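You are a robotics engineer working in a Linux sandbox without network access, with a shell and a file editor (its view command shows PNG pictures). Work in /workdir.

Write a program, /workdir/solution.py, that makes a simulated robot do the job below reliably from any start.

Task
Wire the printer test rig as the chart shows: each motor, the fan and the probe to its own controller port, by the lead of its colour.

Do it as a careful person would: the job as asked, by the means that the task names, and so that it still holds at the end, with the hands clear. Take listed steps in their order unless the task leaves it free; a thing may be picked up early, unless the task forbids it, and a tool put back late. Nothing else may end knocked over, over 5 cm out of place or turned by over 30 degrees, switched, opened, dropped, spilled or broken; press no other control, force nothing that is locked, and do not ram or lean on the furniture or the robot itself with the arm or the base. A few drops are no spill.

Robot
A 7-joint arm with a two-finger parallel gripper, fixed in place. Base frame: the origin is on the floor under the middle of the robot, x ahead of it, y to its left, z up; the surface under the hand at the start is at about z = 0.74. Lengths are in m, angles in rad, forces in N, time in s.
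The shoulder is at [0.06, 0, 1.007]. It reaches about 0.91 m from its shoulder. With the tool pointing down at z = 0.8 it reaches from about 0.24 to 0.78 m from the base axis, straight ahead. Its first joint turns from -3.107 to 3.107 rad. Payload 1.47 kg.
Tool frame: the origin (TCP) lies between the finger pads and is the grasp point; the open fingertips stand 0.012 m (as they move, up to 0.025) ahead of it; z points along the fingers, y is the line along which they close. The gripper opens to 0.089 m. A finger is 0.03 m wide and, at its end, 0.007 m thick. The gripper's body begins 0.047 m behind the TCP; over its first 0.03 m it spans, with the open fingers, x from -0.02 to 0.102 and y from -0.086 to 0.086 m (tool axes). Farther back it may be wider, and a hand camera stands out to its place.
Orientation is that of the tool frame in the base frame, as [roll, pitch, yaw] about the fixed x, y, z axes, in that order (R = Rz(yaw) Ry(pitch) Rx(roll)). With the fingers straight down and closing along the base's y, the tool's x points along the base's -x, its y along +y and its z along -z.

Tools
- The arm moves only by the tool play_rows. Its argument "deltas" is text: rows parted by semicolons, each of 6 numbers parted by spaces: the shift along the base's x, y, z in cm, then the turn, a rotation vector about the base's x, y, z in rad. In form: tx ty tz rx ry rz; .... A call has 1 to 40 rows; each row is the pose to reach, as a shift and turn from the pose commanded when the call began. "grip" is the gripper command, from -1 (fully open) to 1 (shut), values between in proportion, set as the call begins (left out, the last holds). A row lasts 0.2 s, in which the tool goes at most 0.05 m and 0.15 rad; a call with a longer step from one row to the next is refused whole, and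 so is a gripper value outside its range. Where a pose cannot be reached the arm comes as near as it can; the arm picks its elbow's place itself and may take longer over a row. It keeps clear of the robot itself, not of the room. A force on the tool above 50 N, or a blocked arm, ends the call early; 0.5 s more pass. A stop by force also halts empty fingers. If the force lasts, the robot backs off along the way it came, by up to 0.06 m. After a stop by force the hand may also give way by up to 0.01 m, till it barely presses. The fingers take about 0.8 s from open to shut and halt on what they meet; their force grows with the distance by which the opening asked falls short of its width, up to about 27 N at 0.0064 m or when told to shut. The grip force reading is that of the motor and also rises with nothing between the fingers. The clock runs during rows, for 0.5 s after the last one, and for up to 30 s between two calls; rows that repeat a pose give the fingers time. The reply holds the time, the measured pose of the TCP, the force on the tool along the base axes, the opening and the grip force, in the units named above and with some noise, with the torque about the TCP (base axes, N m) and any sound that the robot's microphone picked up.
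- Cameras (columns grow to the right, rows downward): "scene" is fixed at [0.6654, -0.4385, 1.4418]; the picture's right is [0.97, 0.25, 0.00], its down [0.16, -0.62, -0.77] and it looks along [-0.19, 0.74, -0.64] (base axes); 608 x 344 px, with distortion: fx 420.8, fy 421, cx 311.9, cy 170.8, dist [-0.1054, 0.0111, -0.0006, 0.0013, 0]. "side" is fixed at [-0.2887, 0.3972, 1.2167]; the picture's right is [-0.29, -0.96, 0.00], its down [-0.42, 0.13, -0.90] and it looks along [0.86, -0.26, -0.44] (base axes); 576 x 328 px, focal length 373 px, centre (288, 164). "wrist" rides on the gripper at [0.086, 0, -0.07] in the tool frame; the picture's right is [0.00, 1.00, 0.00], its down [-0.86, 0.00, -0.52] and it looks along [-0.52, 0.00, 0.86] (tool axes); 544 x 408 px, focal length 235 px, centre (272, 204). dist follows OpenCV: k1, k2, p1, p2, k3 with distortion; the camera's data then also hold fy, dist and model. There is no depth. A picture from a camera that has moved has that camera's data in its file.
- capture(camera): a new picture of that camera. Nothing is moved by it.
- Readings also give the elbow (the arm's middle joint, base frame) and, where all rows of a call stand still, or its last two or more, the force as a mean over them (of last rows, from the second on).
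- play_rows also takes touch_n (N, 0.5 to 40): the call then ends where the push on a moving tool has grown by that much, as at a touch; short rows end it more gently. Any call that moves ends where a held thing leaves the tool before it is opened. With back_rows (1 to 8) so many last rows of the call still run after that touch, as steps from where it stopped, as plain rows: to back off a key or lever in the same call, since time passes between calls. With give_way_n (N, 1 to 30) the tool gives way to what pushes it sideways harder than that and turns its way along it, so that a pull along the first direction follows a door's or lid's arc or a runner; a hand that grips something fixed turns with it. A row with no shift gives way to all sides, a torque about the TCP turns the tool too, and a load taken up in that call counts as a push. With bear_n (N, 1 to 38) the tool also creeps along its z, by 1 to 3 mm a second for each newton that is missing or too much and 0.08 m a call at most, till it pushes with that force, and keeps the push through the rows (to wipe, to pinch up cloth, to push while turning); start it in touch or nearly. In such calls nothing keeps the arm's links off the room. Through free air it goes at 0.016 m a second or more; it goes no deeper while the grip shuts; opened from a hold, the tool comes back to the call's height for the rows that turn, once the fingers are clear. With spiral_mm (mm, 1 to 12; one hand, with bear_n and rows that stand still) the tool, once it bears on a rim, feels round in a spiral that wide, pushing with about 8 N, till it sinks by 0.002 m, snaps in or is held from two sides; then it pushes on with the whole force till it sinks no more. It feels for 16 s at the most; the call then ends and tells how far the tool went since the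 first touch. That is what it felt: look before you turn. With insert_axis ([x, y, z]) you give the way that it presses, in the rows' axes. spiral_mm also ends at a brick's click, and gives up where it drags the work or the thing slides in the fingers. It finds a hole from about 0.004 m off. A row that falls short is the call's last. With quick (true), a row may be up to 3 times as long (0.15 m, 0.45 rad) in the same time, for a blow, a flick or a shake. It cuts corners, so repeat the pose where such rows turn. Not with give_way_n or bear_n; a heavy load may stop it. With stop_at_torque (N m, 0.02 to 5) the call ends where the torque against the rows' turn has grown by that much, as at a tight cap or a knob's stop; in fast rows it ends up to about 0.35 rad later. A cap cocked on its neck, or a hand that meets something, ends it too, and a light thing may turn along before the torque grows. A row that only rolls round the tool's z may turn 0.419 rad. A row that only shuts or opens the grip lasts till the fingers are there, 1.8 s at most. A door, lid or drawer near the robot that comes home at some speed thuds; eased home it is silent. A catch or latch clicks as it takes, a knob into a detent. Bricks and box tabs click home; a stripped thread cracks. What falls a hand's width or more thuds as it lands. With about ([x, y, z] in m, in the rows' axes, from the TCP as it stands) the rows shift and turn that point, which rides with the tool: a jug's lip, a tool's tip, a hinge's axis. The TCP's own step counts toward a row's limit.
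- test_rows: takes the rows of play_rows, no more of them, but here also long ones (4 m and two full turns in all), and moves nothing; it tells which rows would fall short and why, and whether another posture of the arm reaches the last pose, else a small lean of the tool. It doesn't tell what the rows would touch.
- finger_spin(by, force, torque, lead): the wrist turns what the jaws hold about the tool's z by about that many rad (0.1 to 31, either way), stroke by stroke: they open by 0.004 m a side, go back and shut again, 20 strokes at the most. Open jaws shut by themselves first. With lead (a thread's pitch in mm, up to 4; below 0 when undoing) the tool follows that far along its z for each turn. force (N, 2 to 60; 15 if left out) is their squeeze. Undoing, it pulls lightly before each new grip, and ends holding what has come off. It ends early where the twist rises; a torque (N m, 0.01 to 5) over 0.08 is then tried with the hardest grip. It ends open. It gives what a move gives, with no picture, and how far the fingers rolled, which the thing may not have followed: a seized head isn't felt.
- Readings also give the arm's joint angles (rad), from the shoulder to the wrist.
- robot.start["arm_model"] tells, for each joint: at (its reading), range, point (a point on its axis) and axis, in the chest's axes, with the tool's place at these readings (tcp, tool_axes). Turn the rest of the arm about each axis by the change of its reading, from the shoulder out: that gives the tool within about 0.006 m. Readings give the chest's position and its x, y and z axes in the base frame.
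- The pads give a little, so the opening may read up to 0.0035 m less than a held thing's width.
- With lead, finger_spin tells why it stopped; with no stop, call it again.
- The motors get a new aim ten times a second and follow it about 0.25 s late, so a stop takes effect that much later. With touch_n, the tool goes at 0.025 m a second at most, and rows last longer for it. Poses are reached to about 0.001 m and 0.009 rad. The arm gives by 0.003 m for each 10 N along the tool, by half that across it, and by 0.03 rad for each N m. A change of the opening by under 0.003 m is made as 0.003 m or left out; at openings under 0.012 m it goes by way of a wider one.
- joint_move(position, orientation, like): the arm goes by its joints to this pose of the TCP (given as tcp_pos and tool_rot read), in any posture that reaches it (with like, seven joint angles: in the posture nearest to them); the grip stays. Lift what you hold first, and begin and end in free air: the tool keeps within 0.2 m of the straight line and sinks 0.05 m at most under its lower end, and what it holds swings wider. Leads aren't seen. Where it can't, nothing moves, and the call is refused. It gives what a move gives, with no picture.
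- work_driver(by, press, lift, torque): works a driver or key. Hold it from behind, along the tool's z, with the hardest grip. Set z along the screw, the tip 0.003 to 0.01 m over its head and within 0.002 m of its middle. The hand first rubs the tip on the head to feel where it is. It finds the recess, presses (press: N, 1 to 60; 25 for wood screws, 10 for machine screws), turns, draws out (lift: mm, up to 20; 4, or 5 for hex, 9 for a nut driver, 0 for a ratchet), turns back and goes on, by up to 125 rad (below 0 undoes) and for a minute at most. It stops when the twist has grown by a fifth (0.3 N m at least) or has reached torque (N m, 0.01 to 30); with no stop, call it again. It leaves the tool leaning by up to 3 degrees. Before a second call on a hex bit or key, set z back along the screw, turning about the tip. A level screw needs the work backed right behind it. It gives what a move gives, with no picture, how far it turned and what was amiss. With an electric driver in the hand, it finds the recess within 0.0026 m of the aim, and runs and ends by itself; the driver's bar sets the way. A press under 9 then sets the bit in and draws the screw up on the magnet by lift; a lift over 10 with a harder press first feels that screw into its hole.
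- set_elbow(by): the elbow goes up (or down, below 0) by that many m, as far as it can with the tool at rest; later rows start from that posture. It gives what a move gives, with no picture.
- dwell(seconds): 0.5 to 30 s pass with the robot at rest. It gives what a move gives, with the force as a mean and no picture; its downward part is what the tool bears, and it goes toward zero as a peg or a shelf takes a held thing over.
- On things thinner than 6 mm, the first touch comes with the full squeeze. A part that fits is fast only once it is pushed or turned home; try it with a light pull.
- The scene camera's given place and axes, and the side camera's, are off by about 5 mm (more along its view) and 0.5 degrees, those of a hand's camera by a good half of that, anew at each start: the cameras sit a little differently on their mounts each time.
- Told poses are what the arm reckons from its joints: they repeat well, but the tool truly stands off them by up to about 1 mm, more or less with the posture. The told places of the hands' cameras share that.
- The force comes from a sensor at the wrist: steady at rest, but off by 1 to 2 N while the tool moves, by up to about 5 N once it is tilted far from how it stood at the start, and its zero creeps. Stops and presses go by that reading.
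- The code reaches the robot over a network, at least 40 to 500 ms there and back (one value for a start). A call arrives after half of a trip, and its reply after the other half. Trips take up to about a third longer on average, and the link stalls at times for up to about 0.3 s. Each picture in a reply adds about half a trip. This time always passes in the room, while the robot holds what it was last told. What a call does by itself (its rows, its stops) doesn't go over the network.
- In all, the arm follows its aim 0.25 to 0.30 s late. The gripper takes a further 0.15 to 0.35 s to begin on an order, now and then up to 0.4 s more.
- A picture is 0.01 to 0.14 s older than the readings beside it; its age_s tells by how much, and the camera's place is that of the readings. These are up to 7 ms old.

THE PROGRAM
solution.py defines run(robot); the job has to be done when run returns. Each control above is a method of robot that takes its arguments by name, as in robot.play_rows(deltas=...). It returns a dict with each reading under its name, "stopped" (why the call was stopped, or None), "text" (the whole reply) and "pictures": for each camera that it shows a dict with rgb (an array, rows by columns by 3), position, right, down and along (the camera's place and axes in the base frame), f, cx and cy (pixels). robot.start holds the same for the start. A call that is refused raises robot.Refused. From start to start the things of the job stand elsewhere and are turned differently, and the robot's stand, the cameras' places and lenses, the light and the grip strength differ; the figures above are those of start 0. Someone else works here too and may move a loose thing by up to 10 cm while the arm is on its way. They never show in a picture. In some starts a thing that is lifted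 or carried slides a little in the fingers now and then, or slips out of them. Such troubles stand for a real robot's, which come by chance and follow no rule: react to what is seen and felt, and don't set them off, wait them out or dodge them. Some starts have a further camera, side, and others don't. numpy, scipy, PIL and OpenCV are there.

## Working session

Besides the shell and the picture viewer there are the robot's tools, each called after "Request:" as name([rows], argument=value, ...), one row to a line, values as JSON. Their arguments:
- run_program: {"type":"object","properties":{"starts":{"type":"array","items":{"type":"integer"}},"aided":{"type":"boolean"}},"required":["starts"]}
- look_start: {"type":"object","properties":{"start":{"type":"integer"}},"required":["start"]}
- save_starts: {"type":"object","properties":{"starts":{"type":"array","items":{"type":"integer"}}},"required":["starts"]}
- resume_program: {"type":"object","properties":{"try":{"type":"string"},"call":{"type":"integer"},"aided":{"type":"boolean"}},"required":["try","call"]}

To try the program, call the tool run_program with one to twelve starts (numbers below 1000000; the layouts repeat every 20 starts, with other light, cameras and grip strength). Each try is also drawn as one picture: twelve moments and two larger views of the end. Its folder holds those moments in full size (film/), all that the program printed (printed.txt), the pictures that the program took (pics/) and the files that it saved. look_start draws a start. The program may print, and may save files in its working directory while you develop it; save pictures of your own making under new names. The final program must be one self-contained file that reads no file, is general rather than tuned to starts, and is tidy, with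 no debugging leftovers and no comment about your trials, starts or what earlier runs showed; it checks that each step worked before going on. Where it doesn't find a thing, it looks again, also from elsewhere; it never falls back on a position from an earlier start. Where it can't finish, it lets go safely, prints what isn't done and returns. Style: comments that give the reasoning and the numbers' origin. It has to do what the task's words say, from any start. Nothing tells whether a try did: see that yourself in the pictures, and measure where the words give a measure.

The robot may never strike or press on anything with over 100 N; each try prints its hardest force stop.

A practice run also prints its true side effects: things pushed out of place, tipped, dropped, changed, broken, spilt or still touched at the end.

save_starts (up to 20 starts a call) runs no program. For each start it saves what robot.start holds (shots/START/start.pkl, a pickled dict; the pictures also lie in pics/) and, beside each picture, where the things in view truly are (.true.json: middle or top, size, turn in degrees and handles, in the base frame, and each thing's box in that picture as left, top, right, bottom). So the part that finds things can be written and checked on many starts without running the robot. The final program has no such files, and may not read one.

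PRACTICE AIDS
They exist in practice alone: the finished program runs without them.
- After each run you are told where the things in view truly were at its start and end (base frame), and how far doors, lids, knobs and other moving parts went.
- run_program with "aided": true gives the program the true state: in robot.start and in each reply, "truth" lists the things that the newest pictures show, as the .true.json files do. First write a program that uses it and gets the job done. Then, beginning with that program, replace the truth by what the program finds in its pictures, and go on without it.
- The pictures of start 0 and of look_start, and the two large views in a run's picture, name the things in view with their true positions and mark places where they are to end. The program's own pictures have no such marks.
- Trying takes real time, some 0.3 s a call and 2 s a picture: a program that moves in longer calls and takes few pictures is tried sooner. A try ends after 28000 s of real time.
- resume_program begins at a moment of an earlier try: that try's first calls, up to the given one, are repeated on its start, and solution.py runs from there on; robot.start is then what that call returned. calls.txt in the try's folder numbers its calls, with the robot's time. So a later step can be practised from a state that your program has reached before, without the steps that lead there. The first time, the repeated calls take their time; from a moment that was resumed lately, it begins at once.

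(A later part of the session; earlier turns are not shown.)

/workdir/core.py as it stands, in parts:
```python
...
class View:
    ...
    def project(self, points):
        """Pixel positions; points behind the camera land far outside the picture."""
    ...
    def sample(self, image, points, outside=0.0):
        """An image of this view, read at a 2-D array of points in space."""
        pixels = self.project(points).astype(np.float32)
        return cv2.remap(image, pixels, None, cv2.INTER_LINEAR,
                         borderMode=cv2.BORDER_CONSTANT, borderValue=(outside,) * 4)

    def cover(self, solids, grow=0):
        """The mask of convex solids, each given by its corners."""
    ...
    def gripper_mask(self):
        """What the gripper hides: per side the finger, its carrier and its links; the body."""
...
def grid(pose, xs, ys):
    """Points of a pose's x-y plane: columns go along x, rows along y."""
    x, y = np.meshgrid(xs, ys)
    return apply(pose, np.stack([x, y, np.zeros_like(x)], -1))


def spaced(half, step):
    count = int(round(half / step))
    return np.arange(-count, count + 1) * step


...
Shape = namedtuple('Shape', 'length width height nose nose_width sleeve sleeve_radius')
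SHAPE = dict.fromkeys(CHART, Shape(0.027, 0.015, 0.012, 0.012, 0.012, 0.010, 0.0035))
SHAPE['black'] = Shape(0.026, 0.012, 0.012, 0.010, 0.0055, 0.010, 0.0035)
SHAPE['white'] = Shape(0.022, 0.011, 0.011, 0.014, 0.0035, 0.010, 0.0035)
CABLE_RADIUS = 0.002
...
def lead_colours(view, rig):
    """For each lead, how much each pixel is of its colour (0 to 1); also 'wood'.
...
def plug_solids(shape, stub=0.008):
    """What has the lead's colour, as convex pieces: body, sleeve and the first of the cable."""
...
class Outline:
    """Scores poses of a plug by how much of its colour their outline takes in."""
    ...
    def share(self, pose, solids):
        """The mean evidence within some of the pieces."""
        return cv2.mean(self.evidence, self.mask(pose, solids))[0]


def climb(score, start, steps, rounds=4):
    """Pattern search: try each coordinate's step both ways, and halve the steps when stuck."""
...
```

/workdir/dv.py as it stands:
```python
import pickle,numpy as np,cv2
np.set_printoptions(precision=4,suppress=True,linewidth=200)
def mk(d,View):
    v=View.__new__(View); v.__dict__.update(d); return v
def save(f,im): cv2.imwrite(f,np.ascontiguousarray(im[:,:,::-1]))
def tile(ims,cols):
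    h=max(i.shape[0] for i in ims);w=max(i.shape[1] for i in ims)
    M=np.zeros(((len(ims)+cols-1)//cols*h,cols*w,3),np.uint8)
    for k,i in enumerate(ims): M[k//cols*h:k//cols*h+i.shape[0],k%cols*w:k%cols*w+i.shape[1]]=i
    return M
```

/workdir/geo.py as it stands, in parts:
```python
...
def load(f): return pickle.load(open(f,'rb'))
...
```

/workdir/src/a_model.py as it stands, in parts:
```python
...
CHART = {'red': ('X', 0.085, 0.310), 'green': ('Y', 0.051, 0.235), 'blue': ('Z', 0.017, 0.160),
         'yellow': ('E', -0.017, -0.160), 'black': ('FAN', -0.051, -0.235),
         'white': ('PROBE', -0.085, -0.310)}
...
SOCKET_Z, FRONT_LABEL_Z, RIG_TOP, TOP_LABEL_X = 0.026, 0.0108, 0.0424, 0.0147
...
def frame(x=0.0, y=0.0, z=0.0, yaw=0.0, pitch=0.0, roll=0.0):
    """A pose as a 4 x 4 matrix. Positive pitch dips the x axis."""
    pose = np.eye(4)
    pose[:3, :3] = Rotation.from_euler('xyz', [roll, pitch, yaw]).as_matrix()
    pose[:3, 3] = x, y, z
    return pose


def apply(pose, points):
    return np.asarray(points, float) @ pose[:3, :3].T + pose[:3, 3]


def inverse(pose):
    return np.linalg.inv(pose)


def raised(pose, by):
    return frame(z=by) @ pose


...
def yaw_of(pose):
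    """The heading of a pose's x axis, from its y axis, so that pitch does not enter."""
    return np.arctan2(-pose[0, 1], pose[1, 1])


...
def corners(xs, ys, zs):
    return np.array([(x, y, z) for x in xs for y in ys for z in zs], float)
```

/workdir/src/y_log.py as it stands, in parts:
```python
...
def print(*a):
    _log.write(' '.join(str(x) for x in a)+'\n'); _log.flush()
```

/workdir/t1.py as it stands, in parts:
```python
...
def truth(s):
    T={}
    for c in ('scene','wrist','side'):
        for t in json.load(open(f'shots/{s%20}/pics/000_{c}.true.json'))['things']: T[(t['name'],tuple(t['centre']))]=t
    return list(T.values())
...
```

```bash
cd /workdir; cat > t3.py <<'EOF'
from dv import *
from core import *
import glob,sys
ims=[]
for f in sorted(glob.glob('runs/00[67]*/data.pkl'))[:int(sys.argv[1])]:
    s=int(f.split('start')[1].split('/')[0]); D=pickle.load(open(f,'rb'))
    vs=[mk(d,View) for d in D['views']]
    ims+= [v.rgb for v in vs[:3]]
save('v/a.png',tile(ims,3))
EOF
python3 t3.py 3; python3 -c "
from t1 import *
for t in truth(4): print({k:v for k,v in t.items() if k!='box'})" | cut -c1-260
```

```text
{'name': 'red lead', 'centre': [0.35, -0.307, 0.743], 'corners': [[0.323, -0.236, 0.742], [0.289, -0.254, 0.742], [0.383, -0.399, 0.746], [0.423, -0.373, 0.746]], 'top_z': 0.746}
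{'name': 'red plug', 'centre': [0.439, -0.395, 0.746], 'size': [0.015, 0.012, 0.039], 'yaw': -145.0, 'tilt': 90, 'foot_top_z': [0.74, 0.752]}
{'name': 'red plug', 'centre': [0.399, -0.421, 0.746], 'size': [0.015, 0.012, 0.039], 'yaw': -145.0, 'tilt': 90, 'foot_top_z': [0.74, 0.752]}
{'name': 'green lead', 'centre': [0.421, -0.216, 0.743], 'corners': [[0.518, -0.234, 0.746], [0.355, -0.168, 0.742], [0.343, -0.198, 0.742], [0.498, -0.278, 0.746]], 'top_z': 0.746}
{'name': 'green plug', 'centre': [0.543, -0.245, 0.746], 'size': [0.015, 0.012, 0.039], 'yaw': -114.0, 'tilt': 90, 'foot_top_z': [0.74, 0.752]}
{'name': 'green plug', 'centre': [0.523, -0.289, 0.746], 'size': [0.015, 0.012, 0.039], 'yaw': -114.0, 'tilt': 90, 'foot_top_z': [0.74, 0.752]}
{'name': 'blue lead', 'centre': [0.149, -0.364, 0.744], 'corners': [[0.122, -0.29, 0.742], [0.087, -0.312, 0.742], [0.179, -0.459, 0.746], [0.228, -0.427, 0.747]], 'top_z': 0.747}
{'name': 'blue plug', 'centre': [0.245, -0.449, 0.746], 'size': [0.015, 0.012, 0.039], 'yaw': -143.0, 'tilt': 88, 'foot_top_z': [0.74, 0.753]}
{'name': 'blue plug', 'centre': [0.193, -0.483, 0.746], 'size': [0.015, 0.012, 0.039], 'yaw': -151.0, 'tilt': 90, 'foot_top_z': [0.74, 0.752]}
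{'name': 'yellow lead', 'centre': [0.242, -0.29, 0.743], 'corners': [[0.213, -0.218, 0.742], [0.181, -0.24, 0.742], [0.273, -0.387, 0.746], [0.305, -0.358, 0.746]], 'top_z': 0.746}
{'name': 'yellow plug', 'centre': [0.318, -0.382, 0.746], 'size': [0.015, 0.012, 0.039], 'yaw': -152.0, 'tilt': 90, 'foot_top_z': [0.74, 0.752]}
{'name': 'yellow plug', 'centre': [0.284, -0.412, 0.746], 'size': [0.015, 0.012, 0.039], 'yaw': -157.0, 'tilt': 90, 'foot_top_z': [0.74, 0.752]}
{'name': 'black lead', 'centre': [-0.081, -0.597, 0.743], 'corners': [[0.017, -0.61, 0.746], [-0.149, -0.552, 0.742], [-0.16, -0.582, 0.742], [-0.001, -0.655, 0.746]], 'top_z': 0.746}
{'name': 'black plug', 'centre': [0.041, -0.62, 0.746], 'size': [0.012, 0.012, 0.036], 'yaw': -112.0, 'tilt': 90, 'foot_top_z': [0.74, 0.752]}
{'name': 'black plug', 'centre': [0.023, -0.664, 0.746], 'size': [0.012, 0.012, 0.036], 'yaw': -112.0, 'tilt': 90, 'foot_top_z': [0.74, 0.752]}
{'name': 'white lead', 'centre': [0.24, -0.435, 0.743], 'corners': [[0.226, -0.354, 0.742], [0.198, -0.363, 0.742], [0.254, -0.533, 0.746], [0.298, -0.514, 0.746]], 'top_z': 0.746}
```

View /workdir/v/a.png

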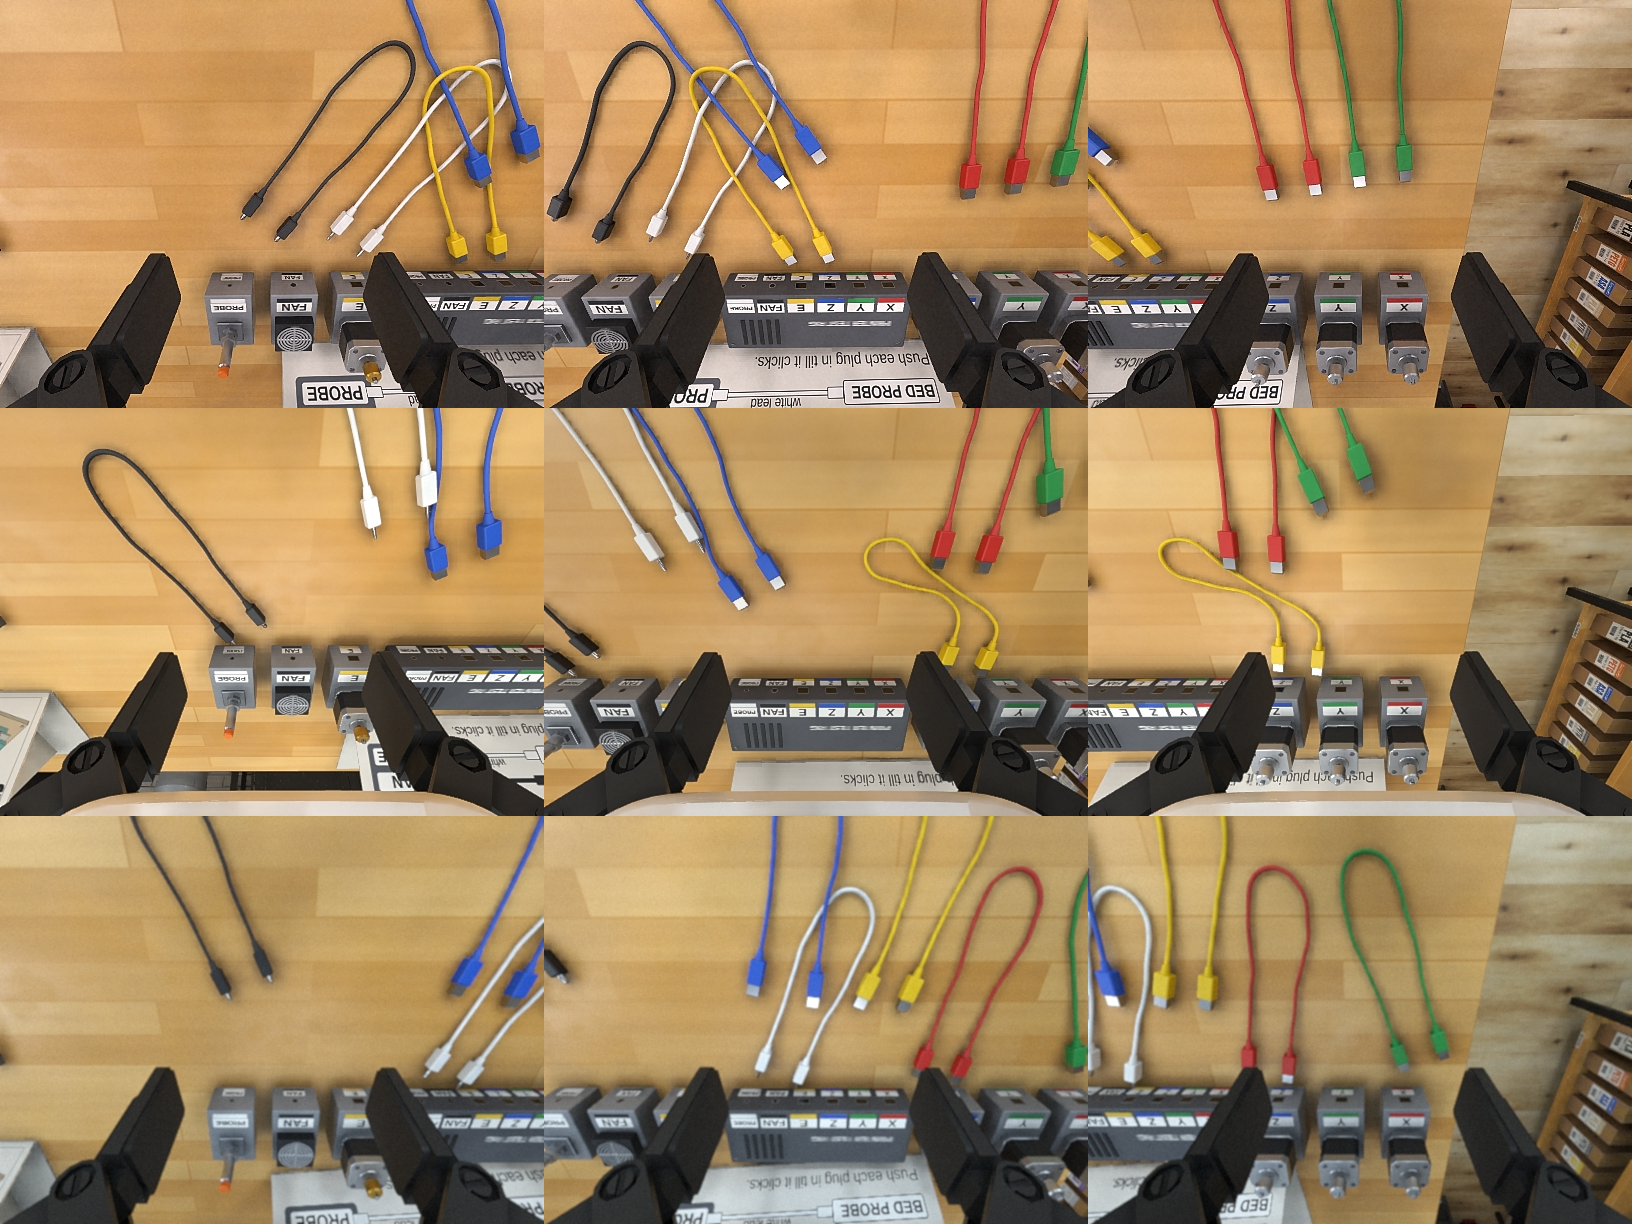

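```bash
cd /workdir; python3 - <<'EOF'
s=open('src/e_leads.py').read()
s=s.replace("Shape(0.026, 0.012, 0.012, 0.010, 0.0055, 0.010, 0.0035)","Shape(0.026, 0.012, 0.012, 0.010, 0.0055, 0.011, 0.0036)")
s=s.replace("Shape(0.022, 0.011, 0.011, 0.014, 0.0035, 0.010, 0.0035)","Shape(0.026, 0.012, 0.012, 0.014, 0.0035, 0.011, 0.0036)")
s=s.replace("0.012, 0.012, 0.010, 0.0035))","0.012, 0.012, 0.011, 0.0036))")
open('src/e_leads.py','w').write(s)
EOF
cat > src/f_find.py <<'EOF'


def rig_solids():
    """The controller and the six devices with what stands on them, in the rig frame."""
    solids = [corners((0, 0.11), (-0.109, 0.109), (0, RIG_TOP))]
    for _, _, y in CHART.values():
        solids.append(corners((0, 0.085), (y - 0.027, y + 0.027), (0, RIG_TOP)))
        solids.append(corners((0.03, 0.085), (y - 0.023, y + 0.023), (RIG_TOP, 0.105)))
    return solids


class Sight:
    """A view with its pixels sorted by lead; what the gripper or the rig covers is left out."""

    def __init__(self, view, rig):
        self.view, self.rig = view, rig
        self.colours = lead_colours(view, rig)
        self.open = ~view.gripper_mask()
        self.clear = self.open & ~view.cover([apply(rig, solid) for solid in rig_solids()], 1)

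    def evidence(self, colour, where):
        """+1 for the lead's colour, -1 for bare wood, a little less than 0 for anything else."""
        own = self.colours[colour]
        return ((own - np.maximum(self.colours['wood'], 0.2) * (1 - own)) * where).astype(np.float32)

    def thick_spots(self, evidence):
        """Places where the colour is wider than two cables side by side."""
        step = 0.001
        points = grid(raised(self.rig, 0.006) @ frame(-0.17), spaced(0.25, step), spaced(0.55, step))
        disc = cv2.getStructuringElement(cv2.MORPH_ELLIPSE, (13, 13)).astype(np.float32)
        level = cv2.filter2D(self.view.sample(evidence, points), -1, disc / disc.sum())
        level = cv2.GaussianBlur(level, (0, 0), 3)
        peaks = (level > 0.35) & (level >= cv2.dilate(level, np.ones((15, 15), np.uint8)))
        return sorted(zip(level[peaks], points[peaks]), key=lambda spot: -spot[0])[:8]


Plug = namedtuple('Plug', 'colour pose fill')


def fit_plug(layers, colour, spot, yaw=None):
    """The plug whose body's middle is near a spot; layers are pairs of view and evidence."""
    shape = SHAPE[colour]
    solids = plug_solids(shape)
    outlines = [Outline(view, evidence, spot, solids) for view, evidence in layers]
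    outlines = [outline for outline in outlines if outline.evidence.any()]
    if not outlines:
        return None

    def pose_of(x):
        return frame(spot[0] + x[0], spot[1] + x[1], spot[2], x[2]) @ frame(shape.length / 2)

    def score(x):
        pose = pose_of(x)
        return sum(outline.score(pose) for outline in outlines)

    yaws = np.arange(12) * np.pi / 12 if yaw is None else [yaw]
    best, _ = climb(score, max(((0, 0, turn) for turn in yaws), key=score), (0.003, 0.003, 0.15), 2)
    # The body looks the same from both ends; only the sleeve and the cable tell them apart.
    best, _ = max((climb(score, best + (0, 0, flip), (0.002, 0.002, 0.08)) for flip in (0, np.pi)),
                  key=lambda fit: fit[1])
    pose = pose_of(best)
    return Plug(colour, pose, max(outline.share(pose, solids[:1]) for outline in outlines))


def body_middle(plug):
    return apply(plug.pose, (-SHAPE[plug.colour].length / 2, 0, 0))


def find_plugs(sights, colour, known=()):
    """The loose plugs of a lead, best first; those at the known poses are left out."""
    solids = [apply(pose, solid) for pose in known for solid in plug_solids(SHAPE[colour])]
    layers = [(sight.view, sight.evidence(colour, sight.clear & ~sight.view.cover(solids, 2)))
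              for sight in sights]
    spots = sorted((spot for sight, (_, evidence) in zip(sights, layers)
                    for spot in sight.thick_spots(evidence)), key=lambda spot: -spot[0])
    tried, plugs = [], []
    for _, spot in spots:
        if any(np.linalg.norm(spot - other) < 0.013 for other in tried):
            continue
        plug = fit_plug(layers, colour, spot)
        tried.append(spot)
        if plug and all(np.linalg.norm(body_middle(plug) - body_middle(other)) > 0.011 for other in plugs):
            tried.append(body_middle(plug))
            plugs.append(plug)
    return sorted(plugs, key=lambda plug: -plug.fill)
EOF
cat > build.sh <<'EOF'
cat src/a_model.py src/b_arm.py src/c_view.py src/d_rig.py src/e_leads.py src/f_find.py > core.py
EOF
sh build.sh
cat > t4.py <<'EOF'
from dv import *
from core import *
from t1 import truth
import glob,sys,time
for f in sorted(glob.glob('runs/00[67]*/data.pkl')):
    s=int(f.split('start')[1].split('/')[0]); D=pickle.load(open(f,'rb'))
    rig=D['rig'].copy(); rig[2,3]=0.74
    t0=time.time()
    S=[Sight(mk(d,View),rig) for d in D['views'][:3]]
    T=truth(s); out=[]
    for c in CHART:
        for p in find_plugs(S,c):
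            e='?'
            for t in T:
                if t['name']==c+' plug':
                    sh=SHAPE[c]
                    P=frame(*t['centre'],np.radians(t['yaw']+90))@frame((sh.length-sh.nose)/2)
                    d=inverse(P)@p.pose
                    if np.linalg.norm(d[:3,3])<0.03: e='%.1f,%.1f,%.0f'%(d[0,3]*1e3,d[1,3]*1e3,np.degrees(yaw_of(d)))
            if e=='?': e='(%.0f)'%np.degrees(yaw_of(inverse(rig)@p.pose))
            out.append('%s %.2f %s'%(c[:3],p.fill,e))
    print(s,'%.1fs'%(time.time()-t0),' | '.join(out))
EOF
python3 t4.py
```

```text
12 3.2s red 0.81 0.1,-0.2,0 | red 0.80 -0.1,-0.7,0 | gre 0.79 0.7,0.0,2 | gre 0.77 0.3,0.2,0 | blu 0.89 -0.4,-0.5,0 | blu 0.86 -0.2,-0.4,1 | yel 0.89 -0.7,-0.4,1 | yel 0.88 -1.4,-1.2,-0 | yel 0.68 (-137) | bla 0.91 (70) | bla 0.87 (11) | bla 0.74 (69) | bla 0.69 -0.9,0.5,-1 | bla 0.68 0.1,0.0,-1 | bla 0.65 (49) | bla 0.54 (-135) | bla 0.50 (57) | bla 0.43 (178) | bla 0.28 (176) | bla 0.28 (-10) | whi 0.87 (-34) | whi 0.84 (-31) | whi 0.52 (-113) | whi 0.20 (8) | whi 0.15 (38) | whi 0.14 (34) | whi 0.14 (7) | whi 0.13 (10) | whi 0.05 (8) | whi 0.04 (25) | whi 0.00 (131)
2 2.3s red 0.80 -1.9,-0.2,-0 | red 0.78 -1.4,0.1,1 | gre 0.77 -0.3,0.5,-0 | gre 0.74 -1.4,0.6,0 | blu 0.83 -1.3,0.5,0 | blu 0.81 -1.7,1.0,0 | yel 0.91 -3.1,-0.3,-0 | yel 0.79 -3.9,-0.2,0 | bla 0.94 (71) | bla 0.74 (70) | bla 0.74 (-131) | bla 0.68 0.2,-1.1,-4 | bla 0.63 -1.6,-0.8,-5 | bla 0.34 (161) | whi 0.88 (24) | whi 0.86 (23) | whi 0.19 (165) | whi 0.16 (33) | whi 0.15 (31) | whi 0.09 (-4) | whi 0.00 (36) | whi 0.00 (173)
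4 2.8s red 0.74 -0.8,-1.4,0 | red 0.66 -0.3,-0.8,1 | gre 0.74 -1.7,-0.0,2 | gre 0.69 -1.9,-1.2,0 | blu 0.85 -1.2,-1.0,-0 | blu 0.82 -0.8,-0.8,1 | yel 0.94 -2.9,-0.4,-1 | yel 0.88 -3.6,-1.0,-1 | bla 0.85 (-116) | bla 0.75 (71) | bla 0.64 -0.7,-0.9,-1 | bla 0.62 (15) | bla 0.61 (57) | bla 0.57 (-127) | bla 0.57 0.4,0.0,1 | bla 0.41 (180) | bla 0.25 (-131) | whi 0.97 (-22) | whi 0.97 (-21) | whi 0.85 (36) | whi 0.84 (-141) | whi 0.75 (-143) | whi 0.31 (169) | whi 0.24 (-10) | whi 0.11 (-151) | whi 0.00 (16)
5 2.8s red 0.85 -2.4,2.2,0 | red 0.80 -1.7,1.1,-1 | gre 0.86 -1.3,2.5,1 | gre 0.67 -0.2,2.4,1 | blu 0.84 -0.5,2.2,1 | blu 0.80 -0.5,1.8,1 | yel 0.90 -0.8,1.8,-0 | yel 0.57 -1.3,1.4,-0 | yel 0.00 (1) | bla 0.95 (70) | bla 0.63 (167) | bla 0.58 -1.6,1.3,-0 | bla 0.42 -1.3,1.8,-0 | bla 0.39 (178) | whi 0.87 (19) | whi 0.37 (-115) | whi 0.27 (9) | whi 0.18 (7) | whi 0.17 (15) | whi 0.12 (-26) | whi 0.10 (14) | whi 0.06 (-18) | whi 0.00 (14) | whi 0.00 (-22)
9 3.0s red 0.78 -0.7,0.9,0 | red 0.76 0.5,0.1,0 | gre 0.78 0.1,0.7,-0 | gre 0.76 -0.4,0.7,1 | blu 0.84 0.0,-0.6,-2 | blu 0.80 -0.3,0.3,-0 | blu 0.12 (-53) | yel 0.87 -1.3,1.1,0 | yel 0.86 -1.4,0.3,-1 | yel 0.45 (-4) | bla 0.94 (69) | bla 0.83 0.5,3.1,3 | bla 0.77 0.2,1.0,-1 | bla 0.77 (-132) | bla 0.75 (-115) | bla 0.53 (50) | bla 0.42 (164) | bla 0.09 (-169) | whi 0.96 (34) | whi 0.96 (35) | whi 0.29 (-17) | whi 0.17 (-104) | whi 0.17 (32) | whi 0.09 (150) | whi 0.07 (26) | whi 0.00 (145) | whi 0.00 (-1)
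0 2.9s red 0.81 -1.5,-0.2,0 | red 0.79 -0.9,-0.2,0 | gre 0.83 -2.2,0.3,1 | gre 0.78 -0.3,0.1,0 | blu 0.87 -0.4,0.0,0 | blu 0.85 -0.6,0.0,1 | yel 0.94 -1.6,0.4,0 | yel 0.84 -2.5,-0.6,-0 | bla 0.92 (70) | bla 0.91 (67) | bla 0.82 (-13) | bla 0.80 (72) | bla 0.69 (47) | bla 0.59 -0.5,-0.4,-0 | bla 0.54 -1.3,0.0,-0 | bla 0.51 (-16) | bla 0.45 (179) | bla 0.44 (47) | bla 0.36 (-3) | bla 0.00 (-35) | whi 0.98 (-7) | whi 0.97 (-7) | whi 0.58 (-88) | whi 0.21 (-5) | whi 0.18 (-13) | whi 0.14 (2) | whi 0.07 (15) | whi 0.07 (141) | whi 0.02 (13)
14 3.0s red 0.79 -1.4,-1.1,-1 | red 0.53 0.3,-0.7,-1 | gre 0.66 0.3,-1.0,1 | gre 0.63 -0.3,-0.6,3 | blu 0.84 -1.4,-1.3,-0 | blu 0.82 -1.5,-2.1,-1 | yel 0.85 -3.0,-1.6,-1 | yel 0.84 -1.5,-1.0,-1 | yel 0.54 (-6) | yel 0.31 (-172) | yel 0.26 (168) | bla 0.92 (70) | bla 0.83 (67) | bla 0.79 (-8) | bla 0.73 (72) | bla 0.59 -1.0,-0.5,-1 | bla 0.53 -0.5,-0.5,-1 | bla 0.48 (-179) | bla 0.29 (-180) | bla 0.28 (-126) | whi 0.96 (6) | whi 0.93 (2) | whi 0.25 (-30) | whi 0.25 (11) | whi 0.22 (11) | whi 0.21 (-27) | whi 0.13 (1) | whi 0.11 (1) | whi -0.00 (15)
16 2.6s red 0.83 -2.0,-1.6,-1 | red 0.75 -1.6,-0.2,1 | gre 0.81 -2.1,0.1,1 | gre 0.69 -1.9,-0.5,-0 | blu 0.82 -1.5,-0.1,0 | blu 0.80 -1.6,-0.4,-0 | yel 0.88 -4.6,0.6,-0 | yel 0.84 -3.4,2.2,2 | yel 0.23 (-145) | yel 0.04 (-151) | bla 0.95 (72) | bla 0.82 (11) | bla 0.76 (-121) | bla 0.62 -1.3,-1.0,-1 | bla 0.49 (-179) | bla 0.48 -1.7,-0.3,-2 | bla 0.24 (-176) | whi 0.87 (-23) | whi 0.83 (-24) | whi 0.23 (-31) | whi 0.19 (-10) | whi 0.17 (9) | whi 0.17 (-31) | whi 0.03 (21) | whi 0.00 (28)
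27 2.6s red 0.75 -2.1,1.3,1 | red 0.10 -0.4,1.8,-0 | gre 0.82 -1.9,1.2,-0 | gre 0.72 -0.6,1.5,1 | blu 0.80 -1.5,1.3,0 | blu 0.77 -1.4,1.4,1 | yel 0.88 -3.9,1.9,-0 | yel 0.61 -3.5,1.1,0 | bla 0.88 (71) | bla 0.77 (67) | bla 0.76 (-132) | bla 0.73 1.7,1.8,-0 | bla 0.66 0.2,1.7,-0 | bla 0.65 (21) | bla 0.58 (47) | bla 0.21 (1) | bla 0.18 (154) | whi 0.86 (-12) | whi 0.82 (-11) | whi 0.42 (-114) | whi 0.21 (24) | whi 0.14 (21) | whi 0.09 (-22) | whi 0.00 (-152) | whi 0.00 (-26)
```

```bash
cd /workdir; cat > t5.py <<'EOF'
from dv import *
from core import *
import glob,sys,time
COL={'red':(255,0,0),'green':(0,200,0),'blue':(0,80,255),'yellow':(255,255,0),'white':(255,255,255),'black':(255,0,255),'wood':(70,50,30)}
def paintmap(S):
    im=sum(S.colours[c][...,None]*np.array(COL[c]) for c in COL)
    im[~S.clear]=im[~S.clear]*0.3
    return np.clip(im,0,255).astype(np.uint8)
def draw(im,v,p,col=(0,255,255),k=1):
    for s in plug_solids(SHAPE[p.colour])[:2]:
        h=cv2.convexHull(np.round(16*((v.project(apply(p.pose,s))+.5)*k-.5)).astype(np.int32)); cv2.polylines(im,[h],True,col,1,cv2.LINE_AA,4)
if __name__=='__main__':
  ims=[]
  for s in sys.argv[1:]:
    f=glob.glob(f'runs/00[67]_start{s}/data.pkl')[0]; D=pickle.load(open(f,'rb'))
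    rig=D['rig'].copy(); rig[2,3]=0.74
    S=[Sight(mk(d,View),rig) for d in D['views'][:3]]
    P=[p for c in CHART for p in find_plugs(S,c) if p.fill>0.4]
    for x in S:
        im=paintmap(x)
        for p in P: draw(im,x.view,p)
        ims.append(im)
  save('v/a.png',tile(ims,3))
EOF
python3 t5.py 4 5 27
```

```text
(no output)
```

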